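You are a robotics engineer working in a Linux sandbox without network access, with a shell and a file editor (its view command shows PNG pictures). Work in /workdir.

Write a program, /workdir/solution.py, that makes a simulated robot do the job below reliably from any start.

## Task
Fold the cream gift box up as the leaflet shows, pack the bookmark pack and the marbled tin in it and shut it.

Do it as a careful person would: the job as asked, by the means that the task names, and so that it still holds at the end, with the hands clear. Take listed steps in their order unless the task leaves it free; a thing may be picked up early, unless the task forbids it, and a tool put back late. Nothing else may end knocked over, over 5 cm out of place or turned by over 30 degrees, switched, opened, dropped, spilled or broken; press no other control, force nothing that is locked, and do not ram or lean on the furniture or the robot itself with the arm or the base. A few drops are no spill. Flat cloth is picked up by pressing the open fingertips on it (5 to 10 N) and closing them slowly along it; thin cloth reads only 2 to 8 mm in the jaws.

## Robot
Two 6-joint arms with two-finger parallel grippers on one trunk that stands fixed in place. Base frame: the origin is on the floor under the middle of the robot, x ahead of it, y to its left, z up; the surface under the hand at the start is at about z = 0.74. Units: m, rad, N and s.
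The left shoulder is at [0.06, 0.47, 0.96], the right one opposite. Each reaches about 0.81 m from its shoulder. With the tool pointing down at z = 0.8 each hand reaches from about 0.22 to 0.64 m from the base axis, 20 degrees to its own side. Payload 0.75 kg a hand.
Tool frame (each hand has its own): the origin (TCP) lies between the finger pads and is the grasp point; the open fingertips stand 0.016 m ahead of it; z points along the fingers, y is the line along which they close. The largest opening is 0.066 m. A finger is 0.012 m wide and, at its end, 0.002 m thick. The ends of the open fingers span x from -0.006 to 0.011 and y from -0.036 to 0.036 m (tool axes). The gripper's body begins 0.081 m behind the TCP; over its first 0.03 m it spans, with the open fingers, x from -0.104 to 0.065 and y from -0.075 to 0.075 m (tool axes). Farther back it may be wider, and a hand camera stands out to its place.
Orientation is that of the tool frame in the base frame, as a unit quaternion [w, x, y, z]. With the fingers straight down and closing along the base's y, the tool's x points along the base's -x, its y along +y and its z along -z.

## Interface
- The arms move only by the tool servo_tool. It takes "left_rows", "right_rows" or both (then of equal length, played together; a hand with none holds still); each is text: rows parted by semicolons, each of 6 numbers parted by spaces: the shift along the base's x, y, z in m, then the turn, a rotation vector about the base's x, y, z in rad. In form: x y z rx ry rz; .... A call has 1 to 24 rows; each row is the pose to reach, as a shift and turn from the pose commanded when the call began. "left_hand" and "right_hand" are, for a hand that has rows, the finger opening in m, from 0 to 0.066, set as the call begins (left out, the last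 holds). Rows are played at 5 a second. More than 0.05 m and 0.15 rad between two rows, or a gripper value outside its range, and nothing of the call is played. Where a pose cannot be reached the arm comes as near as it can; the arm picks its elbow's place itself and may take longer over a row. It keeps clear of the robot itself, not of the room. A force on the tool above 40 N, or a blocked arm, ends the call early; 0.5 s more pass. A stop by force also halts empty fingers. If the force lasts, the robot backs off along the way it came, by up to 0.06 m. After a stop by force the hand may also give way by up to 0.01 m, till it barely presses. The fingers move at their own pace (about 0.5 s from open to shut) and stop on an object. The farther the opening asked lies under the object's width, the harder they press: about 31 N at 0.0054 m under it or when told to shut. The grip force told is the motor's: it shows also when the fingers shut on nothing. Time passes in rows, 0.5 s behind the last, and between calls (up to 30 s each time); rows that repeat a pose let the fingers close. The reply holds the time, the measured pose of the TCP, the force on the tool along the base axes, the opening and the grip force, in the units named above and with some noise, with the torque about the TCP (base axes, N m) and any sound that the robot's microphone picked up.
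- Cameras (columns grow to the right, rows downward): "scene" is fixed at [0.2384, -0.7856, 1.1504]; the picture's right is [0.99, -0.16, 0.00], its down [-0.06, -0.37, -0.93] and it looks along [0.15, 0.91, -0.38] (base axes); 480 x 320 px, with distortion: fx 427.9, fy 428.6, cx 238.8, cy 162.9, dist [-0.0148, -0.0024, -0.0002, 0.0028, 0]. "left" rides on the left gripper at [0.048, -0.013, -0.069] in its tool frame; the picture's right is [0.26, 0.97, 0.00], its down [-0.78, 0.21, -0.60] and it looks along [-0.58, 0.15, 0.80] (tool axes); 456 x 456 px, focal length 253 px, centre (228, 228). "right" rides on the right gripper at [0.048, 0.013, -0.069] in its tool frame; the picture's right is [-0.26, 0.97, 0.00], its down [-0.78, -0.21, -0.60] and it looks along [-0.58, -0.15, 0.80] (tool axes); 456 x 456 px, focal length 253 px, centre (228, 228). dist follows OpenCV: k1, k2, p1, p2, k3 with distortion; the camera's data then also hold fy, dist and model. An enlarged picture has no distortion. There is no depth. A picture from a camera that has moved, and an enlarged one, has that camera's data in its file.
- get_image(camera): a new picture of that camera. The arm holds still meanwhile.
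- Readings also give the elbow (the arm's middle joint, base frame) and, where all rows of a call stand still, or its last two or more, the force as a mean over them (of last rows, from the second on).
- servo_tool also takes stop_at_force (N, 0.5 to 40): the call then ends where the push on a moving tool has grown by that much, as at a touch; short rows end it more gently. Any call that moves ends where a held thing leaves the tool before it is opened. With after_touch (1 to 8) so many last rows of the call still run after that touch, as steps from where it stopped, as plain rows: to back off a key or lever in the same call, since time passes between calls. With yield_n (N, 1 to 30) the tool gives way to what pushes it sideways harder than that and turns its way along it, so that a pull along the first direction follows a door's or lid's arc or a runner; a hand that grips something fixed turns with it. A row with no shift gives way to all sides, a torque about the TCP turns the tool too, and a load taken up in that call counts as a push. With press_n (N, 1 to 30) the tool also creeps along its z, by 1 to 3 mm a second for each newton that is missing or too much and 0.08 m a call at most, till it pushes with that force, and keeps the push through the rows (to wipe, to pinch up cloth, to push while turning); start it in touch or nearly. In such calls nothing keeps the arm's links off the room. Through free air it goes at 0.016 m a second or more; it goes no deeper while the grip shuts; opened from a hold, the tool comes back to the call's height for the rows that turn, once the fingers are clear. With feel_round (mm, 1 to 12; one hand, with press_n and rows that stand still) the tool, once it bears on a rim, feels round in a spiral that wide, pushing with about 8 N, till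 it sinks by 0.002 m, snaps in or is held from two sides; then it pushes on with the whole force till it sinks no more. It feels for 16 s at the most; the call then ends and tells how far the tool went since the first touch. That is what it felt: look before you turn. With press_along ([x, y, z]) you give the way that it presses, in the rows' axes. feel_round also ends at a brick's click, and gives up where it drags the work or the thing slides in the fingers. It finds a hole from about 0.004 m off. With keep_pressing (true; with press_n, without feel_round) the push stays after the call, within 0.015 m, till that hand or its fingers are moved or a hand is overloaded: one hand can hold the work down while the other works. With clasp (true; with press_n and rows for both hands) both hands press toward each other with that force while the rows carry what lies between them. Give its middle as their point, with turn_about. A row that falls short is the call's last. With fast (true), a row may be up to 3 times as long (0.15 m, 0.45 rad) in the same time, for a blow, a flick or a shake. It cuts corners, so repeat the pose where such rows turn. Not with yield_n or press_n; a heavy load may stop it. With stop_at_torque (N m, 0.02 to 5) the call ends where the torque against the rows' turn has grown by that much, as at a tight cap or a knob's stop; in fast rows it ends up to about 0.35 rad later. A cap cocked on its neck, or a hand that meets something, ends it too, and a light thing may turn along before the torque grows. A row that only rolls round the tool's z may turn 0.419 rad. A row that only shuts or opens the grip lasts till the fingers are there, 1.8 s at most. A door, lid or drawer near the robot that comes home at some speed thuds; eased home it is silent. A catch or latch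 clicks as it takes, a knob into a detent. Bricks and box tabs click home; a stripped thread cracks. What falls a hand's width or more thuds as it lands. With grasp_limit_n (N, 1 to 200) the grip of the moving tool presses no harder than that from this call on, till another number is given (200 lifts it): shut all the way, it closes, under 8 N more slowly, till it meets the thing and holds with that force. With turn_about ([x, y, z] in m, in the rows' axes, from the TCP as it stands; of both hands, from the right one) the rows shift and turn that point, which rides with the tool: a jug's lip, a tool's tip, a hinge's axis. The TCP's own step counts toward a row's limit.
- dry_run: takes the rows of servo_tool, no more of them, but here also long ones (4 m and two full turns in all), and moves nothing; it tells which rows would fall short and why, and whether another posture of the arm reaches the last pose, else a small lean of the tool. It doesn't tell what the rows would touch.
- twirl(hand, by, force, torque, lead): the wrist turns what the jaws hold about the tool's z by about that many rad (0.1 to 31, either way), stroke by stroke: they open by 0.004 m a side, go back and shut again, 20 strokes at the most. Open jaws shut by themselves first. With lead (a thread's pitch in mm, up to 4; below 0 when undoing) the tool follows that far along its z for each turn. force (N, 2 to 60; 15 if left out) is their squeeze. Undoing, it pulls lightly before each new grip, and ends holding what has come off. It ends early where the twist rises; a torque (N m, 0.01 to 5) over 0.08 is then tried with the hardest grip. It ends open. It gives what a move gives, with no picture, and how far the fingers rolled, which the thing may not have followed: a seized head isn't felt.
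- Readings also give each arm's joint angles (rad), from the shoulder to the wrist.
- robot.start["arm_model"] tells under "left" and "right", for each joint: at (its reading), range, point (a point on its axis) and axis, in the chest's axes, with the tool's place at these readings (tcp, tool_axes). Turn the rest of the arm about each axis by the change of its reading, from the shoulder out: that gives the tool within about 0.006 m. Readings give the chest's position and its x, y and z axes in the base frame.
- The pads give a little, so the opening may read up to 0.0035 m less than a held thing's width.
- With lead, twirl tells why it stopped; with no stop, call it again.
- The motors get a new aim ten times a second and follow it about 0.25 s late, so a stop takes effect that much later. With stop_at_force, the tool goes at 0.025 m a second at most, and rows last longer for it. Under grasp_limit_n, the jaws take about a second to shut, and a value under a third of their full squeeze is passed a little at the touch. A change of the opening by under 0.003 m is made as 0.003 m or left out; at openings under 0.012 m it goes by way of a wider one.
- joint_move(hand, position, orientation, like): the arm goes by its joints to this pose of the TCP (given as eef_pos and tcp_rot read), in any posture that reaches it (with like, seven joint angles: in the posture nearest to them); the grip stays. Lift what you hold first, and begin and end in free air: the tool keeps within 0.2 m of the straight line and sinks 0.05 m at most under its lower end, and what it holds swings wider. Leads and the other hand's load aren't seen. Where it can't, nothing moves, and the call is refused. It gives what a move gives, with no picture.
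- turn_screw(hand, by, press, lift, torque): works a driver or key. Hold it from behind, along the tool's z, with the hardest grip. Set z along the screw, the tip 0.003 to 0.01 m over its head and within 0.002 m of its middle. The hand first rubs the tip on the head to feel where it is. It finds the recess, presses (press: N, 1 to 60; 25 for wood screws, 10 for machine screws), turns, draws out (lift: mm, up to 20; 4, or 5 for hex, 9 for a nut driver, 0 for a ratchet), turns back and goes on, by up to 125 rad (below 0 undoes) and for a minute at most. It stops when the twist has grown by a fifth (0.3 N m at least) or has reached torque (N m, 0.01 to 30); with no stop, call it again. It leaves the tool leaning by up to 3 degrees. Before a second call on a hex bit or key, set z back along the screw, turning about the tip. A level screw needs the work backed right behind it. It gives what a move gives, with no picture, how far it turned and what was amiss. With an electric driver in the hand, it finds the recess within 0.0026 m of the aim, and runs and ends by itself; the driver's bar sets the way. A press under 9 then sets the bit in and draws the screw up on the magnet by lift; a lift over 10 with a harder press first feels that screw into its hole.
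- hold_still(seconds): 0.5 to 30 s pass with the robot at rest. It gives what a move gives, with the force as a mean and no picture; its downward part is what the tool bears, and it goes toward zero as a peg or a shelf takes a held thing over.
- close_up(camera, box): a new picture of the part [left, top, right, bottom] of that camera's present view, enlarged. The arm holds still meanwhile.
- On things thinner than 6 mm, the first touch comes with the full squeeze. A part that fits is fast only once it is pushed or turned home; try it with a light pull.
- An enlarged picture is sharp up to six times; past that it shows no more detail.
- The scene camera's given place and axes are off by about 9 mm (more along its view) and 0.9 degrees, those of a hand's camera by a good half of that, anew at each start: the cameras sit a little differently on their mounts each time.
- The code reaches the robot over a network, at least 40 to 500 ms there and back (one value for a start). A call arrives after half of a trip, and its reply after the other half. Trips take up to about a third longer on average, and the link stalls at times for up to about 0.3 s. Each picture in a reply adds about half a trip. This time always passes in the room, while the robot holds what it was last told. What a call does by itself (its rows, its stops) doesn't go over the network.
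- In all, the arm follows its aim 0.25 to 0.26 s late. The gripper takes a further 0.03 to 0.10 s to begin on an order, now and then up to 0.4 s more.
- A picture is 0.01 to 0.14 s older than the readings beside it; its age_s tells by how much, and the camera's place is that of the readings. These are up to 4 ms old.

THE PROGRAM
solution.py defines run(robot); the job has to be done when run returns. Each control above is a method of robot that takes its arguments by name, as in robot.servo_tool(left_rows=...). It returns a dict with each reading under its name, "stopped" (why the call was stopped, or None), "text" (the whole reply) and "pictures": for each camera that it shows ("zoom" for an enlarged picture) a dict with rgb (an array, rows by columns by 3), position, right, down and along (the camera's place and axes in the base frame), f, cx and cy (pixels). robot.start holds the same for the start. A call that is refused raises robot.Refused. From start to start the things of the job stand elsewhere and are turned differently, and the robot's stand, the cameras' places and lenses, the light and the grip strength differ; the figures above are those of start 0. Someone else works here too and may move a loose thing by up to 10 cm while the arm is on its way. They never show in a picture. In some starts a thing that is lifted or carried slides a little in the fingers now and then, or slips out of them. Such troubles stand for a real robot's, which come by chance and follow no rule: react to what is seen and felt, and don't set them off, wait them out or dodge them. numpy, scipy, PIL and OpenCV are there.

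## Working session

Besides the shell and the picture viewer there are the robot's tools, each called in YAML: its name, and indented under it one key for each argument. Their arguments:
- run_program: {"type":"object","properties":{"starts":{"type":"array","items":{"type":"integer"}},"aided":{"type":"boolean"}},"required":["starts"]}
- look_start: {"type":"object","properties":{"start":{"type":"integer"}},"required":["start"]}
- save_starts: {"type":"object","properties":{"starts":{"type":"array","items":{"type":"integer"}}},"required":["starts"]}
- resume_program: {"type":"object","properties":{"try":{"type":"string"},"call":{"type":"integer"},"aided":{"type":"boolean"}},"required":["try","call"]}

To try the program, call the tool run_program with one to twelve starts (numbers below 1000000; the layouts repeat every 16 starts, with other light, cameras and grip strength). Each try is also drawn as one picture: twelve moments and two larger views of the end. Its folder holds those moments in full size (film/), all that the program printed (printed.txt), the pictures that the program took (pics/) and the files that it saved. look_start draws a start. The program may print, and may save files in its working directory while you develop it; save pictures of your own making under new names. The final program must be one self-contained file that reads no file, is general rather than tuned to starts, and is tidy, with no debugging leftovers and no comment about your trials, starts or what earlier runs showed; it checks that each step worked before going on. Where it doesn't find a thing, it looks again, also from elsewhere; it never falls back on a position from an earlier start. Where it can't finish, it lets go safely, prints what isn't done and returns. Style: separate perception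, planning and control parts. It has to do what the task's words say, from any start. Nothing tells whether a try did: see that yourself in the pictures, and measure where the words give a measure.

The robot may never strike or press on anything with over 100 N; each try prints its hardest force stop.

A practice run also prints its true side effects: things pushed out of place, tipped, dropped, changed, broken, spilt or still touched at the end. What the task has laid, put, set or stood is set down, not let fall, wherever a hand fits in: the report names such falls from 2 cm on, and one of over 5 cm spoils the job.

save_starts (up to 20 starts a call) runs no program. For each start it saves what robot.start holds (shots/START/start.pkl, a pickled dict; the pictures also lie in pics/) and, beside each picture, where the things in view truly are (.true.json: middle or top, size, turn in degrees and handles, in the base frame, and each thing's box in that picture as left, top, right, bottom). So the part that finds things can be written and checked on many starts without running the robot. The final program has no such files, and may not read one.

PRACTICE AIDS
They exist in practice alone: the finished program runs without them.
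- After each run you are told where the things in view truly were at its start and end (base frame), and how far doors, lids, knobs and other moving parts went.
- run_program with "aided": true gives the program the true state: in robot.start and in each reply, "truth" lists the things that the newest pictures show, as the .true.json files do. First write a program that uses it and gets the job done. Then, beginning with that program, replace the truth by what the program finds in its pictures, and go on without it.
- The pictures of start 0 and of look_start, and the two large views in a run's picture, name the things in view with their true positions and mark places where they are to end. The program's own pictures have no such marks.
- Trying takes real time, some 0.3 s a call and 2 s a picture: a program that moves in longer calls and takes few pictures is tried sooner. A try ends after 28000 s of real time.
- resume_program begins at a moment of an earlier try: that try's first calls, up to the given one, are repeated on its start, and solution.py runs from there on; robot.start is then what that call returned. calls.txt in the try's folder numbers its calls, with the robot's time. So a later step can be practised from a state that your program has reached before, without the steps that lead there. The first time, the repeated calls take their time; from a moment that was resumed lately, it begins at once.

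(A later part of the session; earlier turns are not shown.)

```bash
cd /workdir; cat src/f_watch.py src/g_skills.py
```

```text
# ======================================================================================
# Keeping track of the things
# ======================================================================================

Shot = namedtuple('Shot', 'hand picture joints opening other_arm')
OTHER_HAND = {'left': 'right', 'right': 'left'}

# How far off, and by how much turned, a thing is searched for.
NEAR, MOVED, LOST = (15, 6), (130, 45), (200, 180)
# How far the spot of a thing may be off.
AT_REST, TOUCHED = np.array([3., 3., 1.]), np.array([8., 8., 3.])


class Watch:
    """Takes pictures, and keeps track of where the things are and how far the box is folded."""

    def __init__(self, motion):
        self.motion, self.arms = motion, motion.arms
        self.box, self.items = make_box(), [make_pack(), make_tin()]
        self.known, self.ground = [self.box], None
        self.calibration = Calibration({hand: arm.eye for hand, arm in self.arms.items()})
        pictures = motion.robot.start['pictures']
        self.survey = [self._shot(hand, pictures[hand]) for hand in HANDS]

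    def _shot(self, hand, picture):
        arm = self.arms[hand]
        return Shot(hand, picture, arm.eye.joints_of(stated_camera(picture)), arm.opening,
                    self.arms[OTHER_HAND[hand]].balls())

    def shoot(self, hand):
        return self._shot(hand, self.motion.call('get_image', camera=hand)['pictures'][hand])

    def view(self, shot, thing=None):
        eye = self.arms[shot.hand].eye
        view = View(shot.picture, eye.camera(shot.joints), thing)
        view.hide_fingers(*eye.tool(shot.joints), shot.opening)
        view.hide_balls(*shot.other_arm)
        return view

    def others(self, thing):
        return [other for other in self.known if other is not thing]

    def search_blank(self):
        """Finds the blank roughly, anywhere in the scene or the latest pictures of the survey."""
        picture = self.motion.call('get_image', camera='scene')['pictures']['scene']
        views = [View(picture, stated_camera(picture), self.box)] + [self.view(shot, self.box) for shot in self.survey[-4:]]
        for arm in self.arms.values():
            views[0].hide_balls(*arm.balls())
        self.box.values[:3] = search_spot(self.box, np.r_[440, 100, 0, self.box.values[3:]], views, 270, 180, 18)

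    def sight_blank(self, shot):
        """Learns from a picture of the flat blank where the hand truly is. Tells whether it showed."""
        eye = self.arms[shot.hand].eye
        self.survey.append(shot)
        eye.camera_place = camera_by_fingers([s.picture for s in self.survey if s.hand == shot.hand], eye.mount)
        view = self.view(shot, self.box)
        view.camera = search_camera(self.box, view, 12 if self.calibration.count(shot.hand) < 2 else 6)
        self.box.doubts[:3] = .01
        fit = refine(self.box, self.box.values, view, UNCALIBRATED, (12, 8, 6, 4, 3, 2, 2))
        self.box.doubts[:3] = AT_REST
        if quality(fit) < .6:
            return False
        self.calibration.add(shot.hand, shot.joints, fit)
        self.box.values[:3], eye.bias = self.calibration.spots[-1], np.zeros(3)
        return True

    def search_item(self, item, shots):
        """Finds an item anywhere in some pictures. Tells whether it showed."""
        views, others = [self.view(shot, item) for shot in shots], self.others(item)
        item.level, item.doubts[:] = 0., 100
        item.values[:] = search_spot(item, np.array([440., -60., 0.]), views, 330, 180, 9, others)
        best = max((locate(item, view, 20, 20, others) for view in views), key=quality)
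        return self._adopt(item, best)

    def map_table(self):
        self.ground = TableMap([(self.view(shot), self.known) for shot in self.survey], self.known)

    def look(self, hand, thing, searches=(NEAR,), load=None, guesses=({},)):
        """Fits a thing to a new picture, searching as widely as need be. Tells whether it showed.
        `load` is an item in the hand. Each of the `guesses` gives angles that creases may have."""
        shot = self.shoot(hand)
        view = self.view(shot, thing)
        if load:
            pose = self.arms[hand].pose
            ends = np.outer(np.linspace(-.5, .5, 5), (load.length - load.width) * pose.turn[:, 0])
            view.hide_balls(pose.tcp + ends, np.full(5, .75 * load.width))
        for span, turn_span in searches:
            fits = [locate(thing.supposing(guess, (span, turn_span) != NEAR), view, span,
                           turn_span * (1 if thing.creases else 3), self.others(thing)) for guess in guesses]
            fit = max(fits, key=quality)
            if self._adopt(thing, fit):
                self.arms[hand].eye.settle(shot.joints, fit.camera)
                return True
        return False

    def _adopt(self, thing, fit):
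        if quality(fit) < thing.least_quality:
            return False
        thing.values = fit.values
        thing.doubts = np.maximum(fit.doubts, np.r_[AT_REST, np.where(fit.values[3:] > 3, 2, .5)])
        if thing not in self.known:
            self.known.append(thing)
        return True


# ======================================================================================
# Skills
# ======================================================================================

# Which way each joint turns as a hand arrives at its viewpoints, so that its friction shows.
ARRIVALS = np.array([(1, 1, 1, 1, 1, 1), (-1, -1, -1, -1, -1, -1), (1, -1, 1, -1, 1, -1), (-1, 1, -1, 1, -1, 1)])
HOVER = 70.
CLEARANCE = 75.  # of the fingertips over the table while they carry an item


class Worker:
    """Gets the hands about, looks at things, and slides them over the table."""

    def __init__(self, robot):
        self.motion = Motion(robot)
        self.watch = Watch(self.motion)
        self.arms, self.box = self.motion.arms, self.watch.box

    @property
    def floor(self):
        """The height above which a hand is clear of all the things."""
        return TABLE + max(self.box.corners()[:, 2].max() + 22, 60)

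    def travel(self, hand, goal, opening=WIDE):
        self.motion.travel(hand, goal, self.floor, opening)

    def trace(self, hand, aims, opening=None, thing=None, **settings):
        """Moves a hand through aims that are given in the frame of the box, or of `thing`."""
        thing = thing or self.box
        thing.doubts[:3] = np.maximum(thing.doubts[:3], TOUCHED)
        self.motion.move({hand: [goal.at(thing.spot) for goal in aims]}, {hand: opening}, **settings)

    def park(self, hand):
        if np.linalg.norm(self.arms[hand].goal.tip - parked(hand).tip) > 5:
            self.travel(hand, parked(hand))

    def viewpoints(self, hand, target, distances, count, near=None, slant=0.):
        return viewpoints(hand, target, distances, count, self.floor, self.watch.ground,
                          self.arms[OTHER_HAND[hand]].balls(), near, slant)

    def calibrate(self, hand, count):
        """Looks at the flat blank from several sides. Tells how many of the pictures showed it."""
        self.park(OTHER_HAND[hand])
        sightings = 0
        goals = self.viewpoints(hand, to_world(self.box.spot, BLANK_MIDDLE)[0], (340, 260, 480), count)
        for goal, signs in zip(goals, itertools.cycle(ARRIVALS)):
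            self.motion.travel(hand, goal, self.floor + 50, WIDE, signs)
            sightings += self.watch.sight_blank(self.watch.shoot(hand))
        return sightings

    def scan(self, hand, places=((300, 220), (520, 220))):
        """Pictures of places on the table, to a hand's own side."""
        side, shots = np.sign(SHOULDER[hand][1]), []
        self.park(OTHER_HAND[hand])
        for x, y in places:
            goal, = self.viewpoints(hand, np.array([x, side * y, TABLE]), (380, 450), 1)
            self.travel(hand, goal)
            shots.append(self.watch.shoot(hand))
        return shots

    def inspect(self, hand, thing, target=(0, 0, 0), creases=(), guesses=({},), slant=0.):
        """Finds a thing from a distance, from as many viewpoints as it takes to see it and to
        make out the angles of `creases`."""
        goals = self.viewpoints(hand, to_world(thing.spot, target)[0], (280, 340, 420), 4, self.arms[hand].goal, slant)
        for k, goal in enumerate(goals):
            self.travel(hand, goal)
            searches = (NEAR, MOVED, LOST) if k and thing.creases else (NEAR, MOVED)
            if self.watch.look(hand, thing, searches, guesses=guesses) and all(map(thing.is_sure_of, creases)):
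                return
        raise Trouble('the %s cannot be made out' % thing.name)

    def approach(self, hand, hover, opening=WIDE, thing=None, creases=()):
        """Brings a hand to an aim over the box, or over `thing`, and looks how that lies."""
        thing = thing or self.box
        goal = hover.at(thing.spot)
        if not self.arms[OTHER_HAND[hand]].goal.force.any():
            self.park(OTHER_HAND[hand])
        self.travel(hand, goal, opening)
        seen = self.watch.look(hand, thing) and all(map(thing.is_sure_of, creases))
        if not seen:
            self.inspect(hand, thing, hover.tip * [.7, .7, 0], creases)
        if np.linalg.norm(hover.at(thing.spot).tip - goal.tip) > 25:
            raise Trouble('the %s has moved' % thing.name)
        if not seen:
            self.travel(hand, hover.at(thing.spot), opening)

    def hold_down(self, hold, force=12.):
        self.travel(hold.hand, pressing(hold).raised(12).at(self.box.spot), hold.opening)
        self.press_on(hold, force)

    def press_on(self, hold, force=12.):
        self.trace(hold.hand, [pressing(hold).raised(5), pressing(hold), pressing(hold, force / 2), pressing(hold, force)])

    def let_go(self, hand):
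        self.motion.rise(hand, self.floor - TABLE)

    def slide(self, thing, next_stroke, has_arrived):
        """Presses on a thing and slides it, stroke by stroke."""
        for _ in range(9):
            if has_arrived():
                return
            holds, spots = next_stroke()
            if not len(spots):
                raise Trouble('no hand can slide the %s' % thing.name)
            first = holds[0]
            self.approach(first.hand, pressing(first).raised(HOVER), thing=thing)
            for hold in holds[1:]:
                self.travel(hold.hand, pressing(hold).raised(HOVER).at(thing.spot))
            self._stroke(thing, holds, spots)
            if not self.watch.look(first.hand, thing):
                self.park(OTHER_HAND[first.hand])
                self.inspect(first.hand, thing)
            for hold in holds[1:]:
                self.park(hold.hand)
        raise Trouble('the %s does not slide' % thing.name)

    def bring(self, name):
        """Slides the box to where the next piece of work can be done. Tells whether it had to."""
        box, ground = self.box, self.watch.ground
        stations = list(STATIONS.values())[list(STATIONS).index(name):]
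        if stations[0].suits(box, ground):
            return False
        goal = best_spot(stations[:5], box, ground)
        at_goal = lambda: np.linalg.norm(goal[:2] - box.spot[:2]) < 8 and abs(wrapped(goal[2] - box.spot[2])) <= SLIGHT_TURN
        if at_goal():
            return False
        self.slide(box, lambda: box_stroke(box, goal, ground, self.watch.others(box)),
                   lambda: at_goal() or stations[0].suits(box, ground, 6))
        return True

    def _stroke(self, thing, holds, spots, force=5.):
        over = lambda spot, stages: {hold.hand: [pressing(hold, press).raised(height).at(spot) for height, press in stages]
                                     for hold in holds}
        self.motion.move(over(thing.spot, [(7, 0), (0, 0), (0, force)]), {hold.hand: hold.opening for hold in holds}, step=25)
        thing.doubts[:3] = TOUCHED
        paths = {hold.hand: dragging(hold, np.vstack([thing.spot, spots]), force) for hold in holds}
        self.motion.move(paths, step=22, turn_step=4, lead=.8)
        self.motion.move({hand: path[-1:] for hand, path in paths.items()}, hold=1, lead=0)
        thing.values[:3] = spots[-1]
        self.motion.move(over(spots[-1], [(0, 0), (12, 0)]))
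        self.motion.move(over(spots[-1], [(HOVER + 30, 0)]), {hold.hand: WIDE for hold in holds})
```

```bash
cd /workdir; cat src/h_folding.py src/i_job.py
```

```text
class Folder(Worker):
    """Folds the box."""

    def fold_up(self, name):
        """Folds a panel up with one hand, in as many goes as it takes to stay up."""
        site = CLAW_SITES[name]
        self.bring(name)
        for _ in range(10):
            self.approach('left', claw_aim(site, 14, 0, WIDE, HOVER), creases=site.creases[:1])
            angle = max(0., sum(self.box[crease] for crease in site.creases))
            claw = next((claw for claw in site.claws if angle < claw.below), None)
            if claw is None:
                return
            if not self.bring(name):
                self._claw(site, claw, angle)
        raise Trouble('the %s does not stay up' % name)

    def _claw(self, site, claw, angle, press=15.5):
        """One finger stands on the card. The other closes on the panel's edge, and the hand rolls."""
        reach, height = site.length * heading(angle)
        inset, upright = min(60 - reach, claw.inset), -2.5 * (angle < 22)
        stance = lambda roll, opening, lift=0., force=0.: claw_aim(site, inset, roll, opening, lift, force)
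        trace = lambda aims, opening=None, **settings: self.trace('left', aims, opening, **settings)
        self.box.expect_between(site.creases[0], angle - 4, 104 if claw.pinch else angle + 40)
        for name, crease in self.box.creases.items():
            if crease.parent in site.creases:
                self.box.expect(name, self.box[name] - 7 * bool(claw.pinch), 2.4 + 3 * bool(claw.pinch))
        trace([stance(upright, WIDE, height + 20)])
        trace([stance(upright, WIDE, *stage) for stage in ((10, 0), (6, 0), (0, 0), (0, press / 2), (0, press))], step=20)
        trace([stance(upright, inset + reach, 0, press)], claw.closing, squeeze=9, hold=3)
        standing = self.arms['left'].opening - reach
        rolls = np.linspace(upright, claw.roll, 1 + int(np.ceil((claw.roll - upright) / 8.2)))[1:]
        trace([stance(roll, max(claw.closing, claw_opening(site.length, height, standing, roll)), 0, press) for roll in rolls])
        if claw.pinch:
            openings = np.linspace(self.arms['left'].opening, max(7, claw.closing), 5)
            trace([stance(claw.roll, opening, 0, .8 * press) for opening in openings], claw.closing, squeeze=22, hold=5 * claw.pinch)
            if claw.closing < 14:
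                trace([stance(claw.roll - 2, 17, 0, 5)], 17)
            trace([stance(claw.roll - 8, 27, 0, 4)], 27, squeeze=FULL_SQUEEZE)
            trace([stance(28, 38, 0, 3), stance(18, 38, 2), stance(10, 38, 8)], 38)
            trace([stance(8, 50, 10), stance(0, 50, site.length + 15)], 50)
        else:
            narrow = self.arms['left'].opening
            wide = np.clip(narrow + 16, 50, WIDE)
            trace([stance(.7 * claw.roll, (narrow + wide) / 2, 1, 3), stance(.5 * claw.roll, wide, 4),
                   stance(.4 * claw.roll, wide, 8), stance(0, wide, .8 * site.length + 20)], wide, squeeze=FULL_SQUEEZE)

    def turn_ears(self, names, hold, peak, enough):
        """Turns ears in, as far as `peak`, till they rest at `enough`. The other hand holds the box."""
        holding = False
        for name in names:
            ear = EARS[name]
            for go in range(4):
                self.approach(ear.hand, ear_aim(ear, self.box[name], HOVER + 5), 40, creases=[name])
                if self.box[name] >= enough - 8 * go:
                    break
                if go == 3:
                    raise Trouble('the %s does not stay in' % name)
                if not holding:
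                    self.hold_down(hold)
                    holding = True
                self._turn_ear(name, peak)
        if holding:
            self.let_go(hold.hand)
            self.park(hold.hand)

    def _turn_ear(self, name, peak, force=1.4):
        ear, start, side = EARS[name], self.box[name], self.box.creases[name].parent
        outward, rest = 30 / np.tan(self.box[side] * DEG), springback(peak) + 6
        trace = lambda aims, opening=None, **settings: self.trace(ear.hand, aims, opening, **settings)
        self.box.expect_between(name, start - 4, rest + 12)
        self.box.unsettle([side], 4)
        trace([ear_aim(ear, start, height, outward + 2) for height in (HOVER + 5, 30)], 30)
        trace([ear_aim(ear, start, 30, outward / 2)], 4, squeeze=25, hold=2)
        trace([ear_aim(ear, angle, 30, outward / 2 * max(0, 1 - angle / 40), force)
               for angle in np.linspace(start, peak - 15, int((peak - start) / 8))[1:]], lead=.8)
        trace([ear_aim(ear, angle, force=force) for angle in (peak - 7, peak)], lead=.8, hold=10)
        trace([ear_aim(ear, rest + (peak - rest) * part, force=force * part) for part in np.linspace(1, 0, 10)[1:]])
        trace([ear_aim(ear, rest, height, outward / 2) for height in (30, 30, HOVER + 5)], 25, squeeze=FULL_SQUEEZE)

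    def roll_front(self):
        """Pushes the front wall up, and folds the inner wall over the ears and down inside."""
        self.approach('right', midline_aim((-150, HOVER + 10), -30), creases=['front'])
        front, rim, inner = (max(0, self.box[crease]) for crease in FRONT_CREASES)
        if rim + inner > 70:
            self._stand_front_up(front)
        else:
            self._fold_front_over(front, rim, inner)
        self.trace('left', [pressing(HOLD_BASE_FROM_BEHIND).raised(6).shifted([0, *shift]) for shift in ((0, 0), (37, 55), (95, 62))])
        self.trace('left', [pressing(HOLD_BACK_WALL).raised(height) for height in (40, 12)], HOLD_BACK_WALL.opening)
        self.press_on(HOLD_BACK_WALL)
        for pose in FOLD_DOWN:
            self.trace('right', [fold_aim(pose)], pose.opening, step=8, turn_step=5.7, lead=.8)

    def _fold_front_over(self, front, rim, inner):
        trace = lambda aims, opening=None, **settings: self.trace('right', aims, opening, **settings)
        folding = lambda poses: [fold_aim(pose, front, rim, inner) for pose in poses]
        under = lambda angle: strip_contact(angle, rim + angle / 3, inner + angle / 4)
        start = np.maximum(under(front), [-999, 3])
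        opening = min(20, (start[1] - 3) / sind(40)) if front < 20 else 44
        first = midline_aim(start, -40, opening / 2) if front < 20 else folding(FOLD_UP)[0]
        self.travel('right', first.raised(35).shifted([0, -18, 0]).at(self.box.spot), opening)
        self.hold_down(HOLD_BASE_FROM_BEHIND)
        lifting = [midline_aim(under(angle), -40, opening / 2, 2 * heading(20)) for angle in np.arange(front + 4, 22, 4)]
        trace([first.raised(0).shifted([0, -12, 0]), first] + lifting, step=12)
        trace(folding(FOLD_UP), 44, step=16, lead=.8)
        for stage in FOLD_OVER:
            trace(folding(stage), step=12, lead=.8)

    def _stand_front_up(self, front):
        """Raises a front wall whose inner wall is folded over already."""
        angles = np.linspace(min(front, 80), 85, 6)
        outside = wall_aim(angles[0]).shifted([0, -14, 0])
        self.travel('right', outside.raised(40).at(self.box.spot), 44)
        self.hold_down(HOLD_BASE_FROM_BEHIND)
        self.trace('right', [outside.raised(10), outside.raised(4)] + [wall_aim(angle, 1.5) for angle in angles], step=12, lead=.8)

    def pinch_tabs_home(self):
        """Pinches the inner wall to the front wall. Rocking the hand outward lifts the tabs over the
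        floor of the box. Once the walls lie together, the tabs are worked down into their slots."""
        arm, height = self.arms['right'], 19
        trace = lambda aims, opening=None, **settings: self.trace('right', aims, opening, lead=0, **settings)
        pinch = lambda lean, force=0.: midline_aim((-58.5, height), lean, 4.75, (0, -force))
        trace([pinch(3, 3)], 0, step=5, hold=5)
        for _ in range(9):
            if self.tabs_are_home() or height < 8:
                break
            trace([pinch(-np.interp(arm.opening, (9, 16), (5, 15)), 2)], squeeze=FULL_SQUEEZE, turn_step=3.4, hold=3)
            trace([pinch(0, 1)], turn_step=3.4, hold=3)
            if arm.opening < 10 and not self.tabs_are_home():
                trace([pinch(5, 7), pinch(0, 4)], turn_step=2, hold=1)
                height -= 4
                if not self.tabs_are_home():
                    trace([pinch(0, force) for force in (4, 4, 8, 12)], 0, squeeze=14, hold=2)
        height = arm.pose.tip[2] - TABLE
        trace([pinch(0)], hold=1)
        trace([pinch(0)], 24, squeeze=FULL_SQUEEZE, hold=3)
        self.let_go('right')
        self.let_go('left')

    def tabs_are_home(self):
        return self.motion.clicks >= TABS

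    def front_stands(self):
        """Looks whether the front wall stands, or how far it has sprung back."""
        for name in FRONT_EARS:
            self.box.expect(name, 86, 2.4)
        self.box.unsettle(('near side', 'far side') + BACK_EARS, 4)
        self.park('left')
        self.inspect('right', self.box, (0, -70, 25), ['front'], [dict(zip(FRONT_CREASES, state)) for state in FRONT_STATES])
        return self.box['front'] > 80

    def press(self, hold, force):
        self.hold_down(hold, force / 2)
        self.trace(hold.hand, [pressing(hold, force)], hold=5)
        self.let_go(hold.hand)

    def raise_back(self):
        """Lifts the lid by a wing till the back wall stands, so that its crease sets."""
        box = self.box
        trace = lambda aims, opening=None, **settings: self.trace('left', aims, opening, **settings)
        self.approach('left', wing_aim(box['back'], box['lid']).raised(55), 40)
        back, lid = box['back'], box['lid']
        self.hold_down(HOLD_BASE_FROM_FRONT)
        box.expect_between('back', back - 4, 55)
        box.expect_between('lid', lid - 6, lid + 16)
        trace([wing_aim(back, lid).raised(height) for height in (40, 0)], 30, step=15)
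        trace([wing_aim(back, lid)], 0, squeeze=12, hold=5)
        trace([wing_aim(angle, lid + angle / 5, 1) for angle in np.linspace(back, 40, 7)[1:]], lead=.8)
        trace([wing_aim(angle, lid + 8, 1) for angle in np.linspace(40, 80, 7)[1:]], lead=.8, hold=10)
        trace([wing_aim(42 + 38 * part, lid + 2 + 6 * part, part) for part in np.linspace(1, 0, 7)[1:]], lead=0)
        trace([wing_aim(42, lid + 2).raised(height) for height in (0, 0, 50)], 20, squeeze=FULL_SQUEEZE, lead=0)
        self.let_go('right')

    def swing_lid(self):
        """The left hand swings the lid over while the right one holds the box."""
        left = lambda aims: self.trace('left', aims, lead=.8)
        back, lid = self.box['back'], self.box['lid']
        upright = max(22, lid)
        self.travel('left', lid_aim(back, lid, 85, 42, gap=25).at(self.box.spot))
        self.hold_down(HOLD_RIM_LOW, 13)
        left([lid_aim(back, lid, 85, 42, gap=5)]
             + [lid_aim(back + (82 - back) * part, lid + (upright - lid) * part, 85 + 3 * part, 42, 1.2 * part)
                for part in np.linspace(0, 1, 8)])
        left([lid_aim(82 + 8 * min(1, 3 * part), max(upright, 22 + 28 * part), 88 - 36 * part, 42 - 7 * part, 1.5 + 1.5 * part)
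              for part in np.linspace(0, 1, 8)[1:]])
        left([lid_aim(90, 54, 55, 35, 3), lid_aim(90, 58, 59, 35, 3), lowering_aim(151, 2.5)])
        self.trace('right', [midline_aim((-55, height), -50) for height in (52, 57)], hold=1)
        self.trace('right', [midline_aim((-100, 62), -50)])

    def catch_lid(self):
        """The left hand comes down on a lid that stands ajar."""
        slope = min(self.box['back'] + self.box['lid'], 148)
        self.travel('right', BEFORE_FLAP.at(self.box.spot), 0)
        self.travel('left', lowering_aim(slope, 0).shifted([0, 12, 25]).at(self.box.spot))
        self.trace('left', [lowering_aim(slope, 0).shifted([0, 6, 6]), lowering_aim(151, 0)], step=10)

    def tuck_flap(self):
        """The right hand guides the flap in behind the front wall as the left one lowers the lid."""
        flap, arm = min(self.box['flap'], 55), self.arms['left']
        tucking = lambda slope, angle: flap_aim(slope, angle, force=(angle - flap) / 14)
        for farther in (0, 7, 14):
            self.trace('right', [BEFORE_FLAP, flap_aim(150, flap, 16)])
            self.trace('right', [tucking(149, angle) for angle in np.linspace(flap, 77, 4)], lead=.8)
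            arm.trim *= 0
            for stage in TUCK_IN:
                self.motion.move({'left': [lowering_aim(slope).at(self.box.spot) for slope, _ in stage],
                                  'right': [tucking(slope, angle + farther).at(self.box.spot) for slope, angle in stage]}, lead=.6)
            self.trace('right', [midline_aim(point, -40) for point in ((-75, 64), (-110, 80))])
            self.trace('left', [lowering_aim(slope, 5) for slope in (174, 177, 179)], hold=3)
            if arm.pose.tip[2] - arm.goal.tip[2] < 7:
                break
            self.trace('left', [lowering_aim(slope, 0) for slope in (160, 146, 146, 151)])
        self.motion.move({'left': [arm.goal.raised(10), arm.goal.raised(40).shifted([0, 20, 0]), arm.goal.raised(90).shifted([0, 40, 0])]})

    def lid_gap(self):
        """Looks by how many degrees the lid stands open."""
        self.park('left')
        for crease, angle in zip(LID_CREASES, LID_STATES[2]):
            self.box.expect(crease, angle, 5)
        self.inspect('right', self.box, (0, 0, 45), ['back', 'lid'], [dict(zip(LID_CREASES, state)) for state in LID_STATES], 36)
        return 180 - self.box['back'] - self.box['lid']


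class Packer(Folder):
    """Puts the items into the box."""

    def find(self, item):
        """Looks where an item was last seen, and then all over the table."""
        try:
            self.inspect('right', item)
        except Trouble:
            if not self.watch.search_item(item, self.scan('right', SEARCH_PLACES)):
                raise Trouble('the %s is not to be found' % item.name)
        item.level = CARD * is_in_box(item, self.box)

    def clear_away(self, item):
        goal = parking_spot(item, self.watch.ground, self.watch.others(item))
        self.slide(item, lambda: item_stroke(item, goal, self.watch.ground),
                   lambda: np.linalg.norm(goal[:2] - item.spot[:2]) < 25)

    def is_packed(self, item):
        self.find(item)
        if item.level and not self.watch.look('right', self.box, (NEAR, MOVED)):
            self.inspect('right', self.box)
        return is_packed(item, self.box, self.watch.items)

    def pack(self, item):
        """Takes an item from where it lies and sets it down in its part of the box."""
        place = room_for(item, self.box, self.watch.items).mean(0)
        plan = lambda: packing_moves(item, self.box, place, self.watch.ground, self.watch.others(item))
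        if plan() is None and not item.level:
            self.clear_away(item)
        take, put, yaw = plan() or (None,) * 3
        if take is None:
            raise Trouble('the %s cannot be taken where it lies' % item.name)
        self.approach('right', take.raised(HOVER), thing=item)
        self.trace('right', [take.raised(height) for height in (45, 25)], thing=item, lead=.8)
        self.trace('right', [take], thing=item, step=12, lead=0)
        self.trace('right', [take], 0, item, squeeze=16, hold=6, lead=0)
        try:
            self._carry(item, take.at(item.spot), put.at(self.box.spot))
            self._look_past(item, put)
            self._set_down(put, self.box)
        except Trouble:
            if self._holds(item):
                self._carry(item, self.arms['right'].goal, take.at(item.spot))
                self._set_down(take, item)
            else:
                item.values[:2] = self.arms['right'].pose.tip[:2]
            raise
        item.values[:], item.level = [*to_world(self.box.spot, [*place, 0])[0, :2], wrapped(self.box.spot[2] + yaw)], CARD

    def _holds(self, item):
        return abs(self.arms['right'].opening - item.width) < 6

    def _carry(self, item, start, end):
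        """Takes the item in the hand from the aim `start` to just over the aim `end`."""
        start, end = (goal.raised(TABLE + CLEARANCE - goal.tip[2]) for goal in (start, end))
        for path in ([start], swing('right', start, end, .14)):
            if self._holds(item):
                self.motion.move({'right': path}, step=45, carrying=True)
        if not self._holds(item):
            raise Trouble('the %s is not in the hand' % item.name)

    def _look_past(self, item, put):
        """Looks how the box lies under the item in the hand."""
        for height in (0, 70):
            if height:
                self.trace('right', [put.raised(CLEARANCE + height)], carrying=True)
            if self.watch.look('right', self.box, (NEAR, MOVED), item):
                return
        raise Trouble('the box does not show')

    def _set_down(self, goal, thing):
        """Lowers the item in the hand to an aim in the frame of `thing`, and lets it go."""
        trace = lambda aims, opening=None, **settings: self.trace('right', aims, opening, thing, **settings)
        trace([goal.raised(height) for height in (CLEARANCE - goal.tip[2], 35)], lead=.8, carrying=True)
        trace([goal.raised(12), goal.raised(-1)], step=12, lead=0, carrying=True)
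        trace([goal, goal, goal.raised(HOVER + 10)], self.arms['right'].opening + 12, squeeze=FULL_SQUEEZE, lead=0)


# ======================================================================================
# The job
# ======================================================================================

class Job(Packer):
    """The steps of the job. Each begins by looking, so that it can be taken again."""

    def steps(self):
        return [('find the things', self.survey),
                ('make room', self.make_room),
                ('lay the blank ready', self.lay_ready),
                ('fold the sides up', self.fold_sides),
                ('crease the inner wall', self.crease_strip),
                ('turn the back ears in', self.turn_back_ears),
                ('turn the front ears in', self.turn_front_ears),
                ('lock the front wall', self.lock_front),
                ('fold the wings and the flap up', self.fold_lid),
                ('raise the back wall', self.fold_back),
                *(('pack the ' + item.name, functools.partial(self.pack_item, item)) for item in self.watch.items),
                ('shut the box', self.shut)]

    def survey(self):
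        watch = self.watch
        watch.search_blank()
        watch.calibration.spots.append(self.box.spot)
        for hand in HANDS:
            if self.calibrate(hand, 5) < 2:
                raise Trouble('the blank does not show')
            watch.survey += self.scan(hand)
        for item in watch.items:
            if not watch.search_item(item, watch.survey[-8:]):
                self.find(item)
        watch.map_table()

    def make_room(self):
        for item in sorted(self.watch.items, key=lambda item: item.spot[1]):
            if is_in_the_way(item):
                self.clear_away(item)

    def lay_ready(self):
        self.bring('near side')
        self.watch.calibration.spots.append(self.box.spot)
        for hand in HANDS[::-1]:
            self.calibrate(hand, 3)

    def fold_sides(self):
        for name in ('near side', 'far side'):
            self.fold_up(name)

    def crease_strip(self):
        self.fold_up('strip')

    def turn_back_ears(self):
        self.bring('back ears')
        self.turn_ears(BACK_EARS, HOLD_FRONT_WALL, 166, 80)

    def turn_front_ears(self):
        self.bring('front ears')
        self.turn_ears(FRONT_EARS, HOLD_BACK_WALL, 153, 78)

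    def lock_front(self):
        if not self.front_stands():
            self.motion.clicks = 0
        if not self.tabs_are_home():
            self.bring('front')
            self.roll_front()
            self.pinch_tabs_home()
            if not (self.tabs_are_home() and self.front_stands()):
                raise Trouble('the tabs have not clicked home')

    def fold_lid(self):
        for name in ('near wing', 'far wing', 'flap'):
            self.fold_up(name)

    def fold_back(self):
        self.bring('back')
        self.raise_back()
        self.inspect('left', self.box, (0, 80, 25), ['back'])

    def pack_item(self, item):
        self.bring('pack')
        self.park('left')
        if not self.is_packed(item):
            self.pack(item)
            if not self.is_packed(item):
                raise Trouble('the %s does not lie right' % item.name)

    def shut(self):
        gap = self.lid_gap()
        if gap > 11:
            self.bring('shut')
            self.approach('right', pressing(HOLD_RIM_LOW).raised(45) if gap > 35 else BEFORE_FLAP, creases=['back'])
            if gap > 35:
                self.swing_lid()
            else:
                self.catch_lid()
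            self.tuck_flap()
        else:
            self.press(PRESS_LID, 10)
        if self.lid_gap() > 6:
            raise Trouble('the lid does not stay shut')

    def recover(self):
        """Gets both hands clear of the work."""
        for hand in HANDS:
            self.motion.back_out(hand, self.floor)
        for hand in HANDS:
            self.motion.unflip(hand)
            self.park(hand)

    def take(self, step, tries=4):
        """Tells whether the step was done."""
        for attempt in range(tries):
            try:
                if attempt:
                    self.recover()
                step()
                return True
            except Trouble as trouble:
                print('Trouble:', trouble)
        return False


def run(robot):
    job = Job(robot)
    steps = job.steps()
    while steps and job.take(steps[0][1]):
        steps.pop(0)
    job.take(job.recover)
    print('Not done: ' + ', '.join(name for name, _ in steps) if steps else 'The box is folded, packed and shut.')
```

```bash
cd /workdir; sed -n 98,236p src/d_planning.py; cat dev/h1.py; cat tools/build.sh tools/res.sh
```

```text
FOLD_OVER = ([Fold(78, 19, 10, 32, 3.4, 40, 44, (1.5, 0)), Fold(88, 20, 10, 32, 3.4, 40, 44, (1.5, 0))],
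             [Fold(88, 30, 14, 32, 3.4, 34, 44, (1.5, -1)), Fold(88, 42, 14, 32, 3.4, 31.6, 44, (1.5, -1))],
             [Fold(86, 56, 17, 32, 3, 27, 44, (1, -3)), Fold(84, 70, 20, 33, 2.5, 22, 44, (0, -4))])
FOLD_DOWN = (Fold(85, 82, 22, 33, 2, 12, 44, (0, -4)), Fold(86, 90, 30, 33, 1.4, 0, 39, (0, -4)),
             Fold(89, 92, 58, 33, 1.4, -3, 27, (0, -3)))


def fold_aim(pose, front=0., rim=0., inner=0.):
    """The aim for a pose, where the creases already rest at the given angles."""
    pose = pose._replace(front=max(front, pose.front))
    if rim + inner > pose.rim + pose.inner:
        pose = pose._replace(rim=rim, inner=inner, lean=min(pose.lean, np.interp(rim + inner, (30, 90), (40, 22))))
    return midline_aim(strip_contact(*pose[:5]), -pose.lean, pose.opening / 2, pose.push)


def wall_aim(front, force=0.):
    """The trailing finger pushes the front wall from outside, and the leading one stays above it."""
    point = np.array([-HALF_DEPTH, CARD / 2]) + 36 * heading(180 - front) + 2.5 * heading(270 - front)
    return midline_aim(point, -np.interp(front, (60, 85), (42, 30)), -22, force * heading(90 - front))


def lid_point(back, lid, along, off=0.):
    """(y, z) of a point of the lid, `along` from its crease and `off` toward its inside."""
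    return (np.array([HALF_DEPTH, CARD / 2]) + WALL * heading(back) + along * heading(back + lid)
            + off * heading(back + lid + 90))


def midline_aim(point, lean, finger=0., push=(0, 0)):
    """An aim on the box's midline, given as (y, z), with the fingers closing along y."""
    return aim([0, *point], hand_turn((0, 1), (0, lean)), finger, [0, *push])


def wing_aim(back, lid, force=0.):
    """The fingers pinch the near wing, to lift the lid and the back wall by it."""
    turn = hand_turn((1, 0), (0, .6 * min(0, 62 - back - lid)))
    return aim([-WING_CREASE, *lid_point(back, lid, 92, 22)], turn, push=[0, *(force * heading(back + lid + 100))])


def lid_aim(back, lid, along, lean, force=0., gap=0.):
    """The leading finger pushes the lid from behind: at first with its flank on the lid's far
    edge, later with its tip. The other finger trails, to back up the back wall."""
    slope = max(back + lid, 110 - lean)
    point = (lid_point(back, lid, LID + CARD / 2, -CARD / 2) - (LID + CARD / 2 - along) * heading(slope)
             + 2 * heading(slope - 90) + [gap, 0])
    return midline_aim(point, lean, -32, force * heading(back + lid + 90))


LID_CREASES = ('back', 'lid', 'flap')
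# How these creases come to rest: before the lid was swung over, sprung open again, ajar, and shut.
LID_STATES = ((36, 0, 48), (42, 22, 50), (48, 45, 55), (75, 65, 70), (88, 78, 92), (88, 91, 90))

LEANING = 86  # the back wall, once the wings have hooked behind its ears
# The slope of the lid and the angle of its flap while the flap is tucked in behind the front wall.
TUCK_IN = ([(151, 87), (152, 96), (153, 101)], [(157, 102), (161, 102), (164, 101)], [(167, 99), (170, 96)])
BEFORE_FLAP = midline_aim((-110, 120), -45)


def lowering_aim(slope, force=3.5):
    """The leading finger presses on the lid, and the trailing one stands behind the back wall."""
    point = lid_point(LEANING, slope - LEANING, -54 / cosd(slope), -2)
    return midline_aim(point, 35, -32, force * heading(slope + 90))


def flap_aim(slope, flap, gap=0., force=0.):
    """The shut fingertips push the flap toward the box, and stay clear of its free edge."""
    along, way = np.interp(slope, (156, 170), (26, 17)), slope + flap
    point = lid_point(LEANING, slope - LEANING, LID) + along * heading(way) + (gap + 1) * heading(way - 90)
    return midline_aim(point, -40, push=force * heading(way + 90))


# ======================================================================================
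# Planning: where the box has to lie, and how things get there
# ======================================================================================

LOWEST_JOINTS = np.array([-2.5, -.3, .35, -2.85, .2, -2.9])
HIGHEST_JOINTS = np.array([2.5, 1.15, 2.9, 2.85, 2.1, 2.9])
BODY_FRONT, BODY_TOP = 168., 875.
REACH_OF_STANDING = TABLE + 300
SLIGHT_TURN = 4.


def excess(amount):
    return np.maximum(amount, 0)


def strain(hand, aims, spots, ground=None, margin=0.):
    """By about how many mm the aims, given in the frame of each spot, are out of reach or
    too near the robot's body or anything that stands."""
    axes, origin = frame_of(np.atleast_2d(spots))
    total = np.zeros(len(origin))
    for goal in aims:
        tcp, turn = axes @ goal.tcp + origin, axes @ goal.turn
        joints = joints_for(hand, tcp, turn)
        beyond = np.maximum(joints - HIGHEST_JOINTS, LOWEST_JOINTS - joints)
        balls, radii = tcp[:, None] + HAND_BALLS[:, :3] @ np.swapaxes(turn, 1, 2), HAND_BALLS[:, 3]
        inside = np.minimum(BODY_FRONT - balls[..., 0], BODY_TOP - balls[..., 2]) + radii
        if ground:
            low = balls[..., 2] < REACH_OF_STANDING
            inside = np.maximum(inside, np.where(low, radii - ground.clearance(balls), -99))
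        total += excess(200 * beyond.max(1) + margin) + excess(inside.max(1) + margin)
    return total


class Station:
    """What a piece of work asks of the box's spot: reach for the hands, and table under them."""

    SPOTS = grid(range(340, 521, 10), range(-80, 241, 10), range(-20, 21, 5))

    def __init__(self, usual, aims, presses):
        self.usual, self.aims, self.presses = np.array(usual), aims, np.array(presses, float)

    def strain(self, spots, box, ground, margin=0.):
        spots = np.atleast_2d(spots)
        total = sum(strain(hand, [goal for name, goal in self.aims if name == hand], spots, ground, margin)
                    for hand in HANDS)
        total += excess(margin + 8 - ground.support(to_world(spots, self.presses))).max(1)
        return total + excess(margin + 5 - ground.clearance(to_world(spots, box.corners()))).max(1)

    def suits(self, box, ground, margin=0.):
        near = abs(wrapped(box.spot[2])) < 25 and np.linalg.norm(box.spot[:2] - self.usual) < 150
        return near and self.strain(box.spot, box, ground, margin)[0] < 1

    def costs(self, box, ground):
        return 5 * self.strain(self.SPOTS, box, ground, 10) + 20 * self.strain(self.SPOTS, box, ground)


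def best_spot(stations, box, ground):
    """A spot that suits the first of the stations, and as many of the next ones as can be."""
    spots, first = Station.SPOTS, stations[0]
    costs = first.costs(box, ground) + np.linalg.norm(spots[:, :2] - first.usual, axis=1) + 3 * abs(spots[:, 2])
    costs += 20 * (abs(wrapped(spots[:, 2] - box.spot[2])) > SLIGHT_TURN)
    later = np.zeros(len(spots))
    for station in stations[1:]:
        later = np.maximum(later, np.minimum(station.costs(box, ground), 80))
        costs += later
    return spots[costs.argmin()]


def claw_station(usual, name):


# ---------------- dev harness
import pickle,os,time,traceback,json
exec(open('/workdir/dev/conf.py').read())
NAMES={'front':'front wall','rim':'wall top','inner':'inner wall','back':'back wall','lid':'lid','flap':'lid flap'}
for _a,_b in (('near','left'),('far','right')):
    NAMES.update({_a+' side':_b+' side',_a+' front ear':_b+' front ear',_a+' back ear':_b+' back ear',_a+' wing':_b+' lid wing'})
SHORT={k:''.join(w[0] for w in k.split()) if ' ' in k else k[:2] for k in NAMES}
class H: pass
H.truth={}; H.nr=0; H.calls=0; H.time=0; H.looks=0; H.fresh=set()
def log(*a):
    with open('log.txt','a') as f: f.write(' '.join(map(str,a))+'\n')
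def say(*a): print(*a); log(*a)
def note(r):
    if r.get('truth'): H.fresh=set()
    for t in r.get('truth',[]):
        n=t['name'].replace('cream gift box','').strip() or 'box'; H.truth[n]=t; H.fresh.add(n)
    H.time=r.get('time',H.time)
def true_angles(): return {k:H.truth[n]['now'] for k,n in NAMES.items() if n in H.truth}
def true_spot():
    T=H.truth; loc={'left side':(-91.5,0),'right side':(91.5,0),'front wall':(0,-66.6),'back wall':(0,66.6)}
    ns=[n for n in loc if n in H.fresh]
    if len(ns)<2: return np.full(3,np.nan)
    A=np.array([loc[n] for n in ns]); B=1000*np.array([T[n]['pivot'][:2] for n in ns]); a=A-A.mean(0);bb=B-B.mean(0)
    y=np.arctan2((a[:,0]*bb[:,1]-a[:,1]*bb[:,0]).sum(),(a*bb).sum()); return np.r_[B.mean(0)-about(2,y)[:2,:2]@A.mean(0),y/DEG]
def angles_text(): return ' '.join('%s=%.0f'%(SHORT[k],v) for k,v in true_angles().items() if abs(v)>1.5 and NAMES[k] in H.fresh)
class Pk(pickle.Pickler):
    def persistent_id(s,o):
        if o is H.robot: return 'robot'
        if isinstance(o,type) and globals().get(o.__name__) is o: return o.__name__
class Un(pickle.Unpickler):
    def persistent_load(s,n): return H.robot if n=='robot' else globals()[n]
def dump(o,p):
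    with open(p,'wb') as f: Pk(f).dump(o)
_call=Motion.call
def call(self,c,**k):
    H.calls+=1; r=_call(self,c,**k); note(r)
    if c=='servo_tool':
        hs=[h for h in HANDS if h+'_rows' in k]; sp=H.job.box.spot; A=frame_of(sp)[0]
        extra=[l for l in r['text'].split('\n') if 'heard' in l or 'out of reach' in l]
        log('  %d t%.0f'%(H.calls,H.time),*['%s n%d at %s miss %s w%.1f F%s g%.0f'%(h[0].upper(),k[h+'_rows'].count(';')+1,to_local(sp,self.arms[h].pose.tip),(self.arms[h].pose.tip-self.arms[h].goal.tip)@A,self.arms[h].opening,np.round(np.array(r[h+'_ft_force'])@A),r[h+'_finger_force']) for h in hs],'|',angles_text(),*extra)
        if r['stopped']: (log if 'left the tool' in r['stopped'] else say)('STOP',H.calls,r['stopped'][11:200].replace('the commanded pose is now the measured one','').replace('the force on the tool passed its limit at',''))
        elif any('reach' in l for l in extra): H.nr+=1; (say if H.nr<3 else log)('REACH',H.calls,extra[-1][:5],extra[-1][62:130])
    return r
Motion.call=call
_shoot=Watch.shoot
def shoot(self,hand): H.shot=_shoot(self,hand); return H.shot
Watch.shoot=shoot
_adopt=Watch._adopt
def adopt(self,thing,fit): H.fits.append(fit); return _adopt(self,thing,fit)
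Watch._adopt=adopt; H.fits=[]
_look=Watch.look
def look(self,hand,thing,searches=(NEAR,),load=None,guesses=({},)):
    prior=(thing.values.copy(),thing.doubts.copy()); H.fits=[]; eye=pickle.loads(pickle.dumps((self.arms[hand].eye.errors,self.arms[hand].eye.bias)))
    t0=time.process_time(); ok=_look(self,hand,thing,searches,load,guesses); H.looks+=1; f=H.fits[-1]; v=self.view(H.shot)
    dump(dict(rgb=H.shot.picture['rgb'],camera=v.camera,hidden=v.hidden,name=thing.name,prior=prior,fit=f,ok=ok,searches=searches,guesses=guesses,level=thing.level,others=[(o.name,o.values.copy(),o.level) for o in self.others(thing)],truth=true_angles(),fresh=[k for k in NAMES if NAMES[k] in H.fresh],spot=true_spot()),'look%03d.pkl'%H.calls)
    s='LOOK %d %s %s ok=%d q=%.2f n=%d tries=%d cpu%.1f spot %s d%s bias %s'%(H.calls,hand[0],thing.name,ok,quality(f),len(f.seen),len(H.fits),time.process_time()-t0,f.values[:3],f.values[:3]-prior[0][:3],self.arms[hand].eye.bias)
    bad=not ok
    if thing.creases:
        e=f.values[:3]-true_spot(); e[2]=wrapped(e[2]); s+=' err %s'%e
        for k,a in true_angles().items():
            i=thing.index[k]
            if NAMES[k] in H.fresh and (abs(a)>1.5 or abs(f.values[i])>1.5):
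                s+=' %s=%.0f/%.0f~%.0f'%(SHORT[k],f.values[i],a,f.doubts[i]); bad|=abs(f.values[i]-a)>max(7,3*f.doubts[i]) and k not in('rim','inner')
            if CHEAT and NAMES[k] in H.fresh: thing.expect(k,a,2 if a>3 else .5)
    else:
        t=H.truth.get(thing.name) or H.truth.get('marbled tin'); s+=' true %s %.0f'%(1000*np.array(t['centre']),t['yaw']) if t else ''
    (say if bad and LOUD else log)(s); return ok
Watch.look=look
_sight=Watch.sight_blank
def sight(self,shot):
    ok=_sight(self,shot); log('SIGHT',H.calls,shot.hand[0],ok,self.box.spot,true_spot()); return ok
Watch.sight_blank=sight
_take=Job.take
def print(*a,**k):
    import builtins
    if a and a[0]=='Trouble:': a=a+('@%d'%H.calls,); log(*a)
    builtins.print(*a,**k)
def run(robot):
    np.set_printoptions(precision=1,suppress=True,linewidth=250); H.robot=robot; first=0
    if RESUME:
        first=int(str(RESUME[1]).strip('f'))
        with open('/workdir/runs/%s/ck%02d%s.pkl'%(RESUME[0],first,'f'*('f' in str(RESUME[1]))),'rb') as f: job,H.calls,H.truth=Un(f).load()
        for t,n in zip([job.box]+job.watch.items,(make_box(),make_pack(),make_tin())): t.slabs=n.slabs; t.is_red=n.is_red
        exec(globals().get('PATCH',''))
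    else: note(robot.start); job=Job(robot)
    H.job=job; steps=job.steps()
    if globals().get('EXP'):
        try: exec(open('/workdir/dev/'+EXP).read(),globals())
        except Exception: say(traceback.format_exc()[-700:])
        return
    try:
        for k,(name,step) in enumerate(steps):
            if k<first or k>=UNTIL: continue
            dump((job,H.calls,H.truth),'ck%02d.pkl'%k); log('== STEP',k,name,'call',H.calls); c0=H.calls
            ok=job.take(step,TRIES)
            if not ok: job.take(job.recover); dump((job,H.calls,H.truth),'ck%02df.pkl'%k); log('== STEP',str(k)+'f','failed call',H.calls); raise Trouble('')
            say('%d %s @%d-%d t%.0f'%(k,name.split()[-1],c0,H.calls,H.time),job.box.spot,angles_text())
        dump((job,H.calls,H.truth),'ck%02d.pkl'%min(UNTIL,len(steps)))
        if UNTIL>=len(steps): job.recover()
    except Trouble as e: say('FAILED',k,name,'@',H.calls,e,angles_text())
    except Exception: say(traceback.format_exc()[-900:])
#!/bin/bash
# usage: tools/build.sh [dev files...]  (none = final program)
cd /workdir; cat src/[a-z]_*.py "$@" > solution.py; python3 -m py_compile solution.py
#!/bin/bash
# res.sh run step [UNTIL] [TRIES] [CHEAT] -> writes conf, prints call number
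n=$(grep "== STEP $2 " /workdir/runs/$1/log.txt | tail -1 | awk '{print $NF}')
echo "RESUME=('$1','$2'); UNTIL=${3:-13}; TRIES=${4:-1}; CHEAT=${5:-True}; LOUD=False" > /workdir/dev/conf.py; echo "try $1 call $n"
```

```bash
cd /workdir; sed -n 88,100p src/d_planning.py; cat src/a_geometry.py | sed -n 1,110p; cat tools/ed.py tools/lg.sh
```

```text
FRONT_CREASES = ('front', 'rim', 'inner')
TABS, LOCKED = 2, (89.5, 80, 98)
# How the three creases come to rest, the farther they were folded.
FRONT_STATES = ((0, 8, 0), (15, 12, 2), (30, 15, 3), (45, 18, 5), (48, 30, 15), (50, 42, 30), (50, 53, 54), LOCKED)

# The way of the leading finger as it raises the front wall, folds the inner wall over the rim,
# and takes it down inside.
Fold = namedtuple('Fold', 'front rim inner along off lean opening push')
FOLD_UP = [Fold(front, 14 + front / 15, 10, 32, 3.4, 40, 44, (1.5, 0)) for front in range(28, 69, 8)]
FOLD_OVER = ([Fold(78, 19, 10, 32, 3.4, 40, 44, (1.5, 0)), Fold(88, 20, 10, 32, 3.4, 40, 44, (1.5, 0))],
             [Fold(88, 30, 14, 32, 3.4, 34, 44, (1.5, -1)), Fold(88, 42, 14, 32, 3.4, 31.6, 44, (1.5, -1))],
             [Fold(86, 56, 17, 32, 3, 27, 44, (1, -3)), Fold(84, 70, 20, 33, 2.5, 22, 44, (0, -4))])
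"""Folds the gift box, packs the bookmark pack and the tin in it, and shuts it.

Lengths are in mm and forces in N. Joint angles are in rad, all other angles in degrees.
A spot is (x, y, yaw) on the table. In the box's own frame x runs along the front wall,
y from the front wall to the lid and z up from the table.

The parts: geometry, shapes of the things, perception, planning, control, skills, the job.
"""
import copy
import functools
import itertools
import re
from collections import namedtuple

import cv2
import numpy as np
from scipy import ndimage
from scipy.optimize import least_squares
from scipy.spatial.transform import Rotation


class Trouble(Exception):
    """A step did not go as planned."""


# ======================================================================================
# Geometry
# ======================================================================================

DEG = np.pi / 180
UP = np.array([0., 0., 1.])
TABLE = 740.
HANDS = ('left', 'right')
SHOULDER = {'left': np.array([60., 470., 960.]), 'right': np.array([60., -470., 960.])}
UPPER_ARM = np.array([59.55, 0., 300.])
FOREARM = 300.
WRIST_TO_TCP = 199.8
TIP = np.array([2.5, 0., 16.])  # between the fingertips, in the tool frame
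WIDE = 66.

# Balls (x, y, z, radius) that fill the hand, in the tool frame.
HAND_BALLS = np.array([(2, 25, 0, 16), (2, -25, 0, 16), (0, 30, -45, 30), (0, -30, -45, 30),
                       (0, 62, -100, 27), (0, -62, -100, 27), (-80, 0, -105, 26),
                       (45, 0, -90, 24), (0, 0, -140, 45), (0, 0, -200, 45)], float)


def sind(angle):
    return np.sin(angle * DEG)


def cosd(angle):
    return np.cos(angle * DEG)


def heading(angle):
    return np.array([cosd(angle), sind(angle)])


def wrapped(angle):
    return (angle + 180) % 360 - 180


def unit(vector):
    return vector / np.maximum(np.linalg.norm(vector, axis=-1, keepdims=True), 1e-9)


def rotation(vector):
    return Rotation.from_rotvec(vector).as_matrix()


def rotvec(matrix):
    return Rotation.from_matrix(matrix).as_rotvec()


def about(axis, radians):
    """Rotation matrices about coordinate axis 0, 1 or 2."""
    i, j = (axis + 1) % 3, (axis + 2) % 3
    matrix = np.zeros(np.shape(radians) + (3, 3))
    matrix[..., axis, axis] = 1
    matrix[..., i, i] = matrix[..., j, j] = np.cos(radians)
    matrix[..., j, i] = np.sin(radians)
    matrix[..., i, j] = -np.sin(radians)
    return matrix


def frame_of(spot):
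    """Axes and origin of one spot or of many."""
    spot = np.asarray(spot, float)
    return about(2, spot[..., 2] * DEG), spot * [1, 1, 0] + TABLE * UP


def to_world(spot, points):
    axes, origin = frame_of(spot)
    return np.atleast_2d(points) @ np.swapaxes(axes, -1, -2) + origin[..., None, :]


def to_local(spot, points):
    axes, origin = frame_of(spot)
    return (points - origin) @ axes


def grid(*axes):
    return np.stack(np.meshgrid(*axes, indexing='ij'), -1).reshape(-1, len(axes)).astype(float)


def arm_frames(hand, joints):
    """The TCP, the tool's axes, and each joint's axis and a point on it."""
    turns = list(itertools.accumulate(map(about, (2, 1, 1, 2, 1, 2), joints), np.matmul))
    shoulder = SHOULDER[hand]
    elbow = shoulder + turns[1] @ UPPER_ARM
import glob
def path(k): return glob.glob('/workdir/src/%s_*.py'%k)[0] if len(k)==1 else k
def sub(k, old, new, count=1):
    p=path(k); s=open(p).read(); assert old in s, (p, old[:70]); open(p,'w').write(s.replace(old,new,count))
def between(k, a, b, new):
    p=path(k); s=open(p).read(); i=s.index(a); j=s.index(b,i+1) if b else len(s); open(p,'w').write(s[:i]+new+s[j:])
#!/bin/bash
# lg.sh run from to [width]
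awk -v a=$2 -v b=$3 '{n=($1=="LOOK"||$1=="STOP"||$1=="REACH"||$1=="SIGHT")?$2:$1; if(n+0>=a&&n+0<=b&&$1!="REACH")print}' /workdir/runs/$1/log.txt | sed 's/  */ /g; s/\[ /[/g; s/ \]/]/g; s/^ //; s/ at / /g; s/ miss / m/g; s/hand out of reach, approached as far as the arm can/OOR/' | cut -c1-${4:-150}
```

```bash
cd /workdir; grep -n "STEP\|STOP\|Trouble" runs/069_start37/log.txt | cut -c1-200; grep -n "STOP" runs/069_start37/log.txt | head -2
```

```text
1:== STEP 0 find the things call 0
19:Trouble: the blank does not show @18
63:== STEP 1 make room call 65
96:== STEP 2 lay the blank ready call 96
135:== STEP 3 fold the sides up call 133
171:STOP 168 row 2 (left hand):  40 N (the readings are from after the stop); 
172:Trouble: stopped in row 2 (left hand): the force on the tool passed its limit at 40 N (the readings are from after the stop); the commanded pose is now the measured one @168
223:== STEP 4 crease the inner wall call 217
245:== STEP 5 turn the back ears in call 237
267:STOP 258 row 3 (left hand): the held thing left the tool; 
271:STOP 261 row 5 (left hand): the held thing left the tool; 
281:== STEP 6 turn the front ears in call 269
317:STOP 304 row 5 (right hand): the held thing left the tool; 
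327:== STEP 7 lock the front wall call 312
367:== STEP 8 fold the wings and the flap up call 350
502:== STEP 9 raise the back wall call 483
520:== STEP 10 pack the bookmark pack call 499
543:== STEP 11 pack the tin call 520
577:== STEP 12 shut the box call 552
171:STOP 168 row 2 (left hand):  40 N (the readings are from after the stop); 
267:STOP 258 row 3 (left hand): the held thing left the tool; 
```

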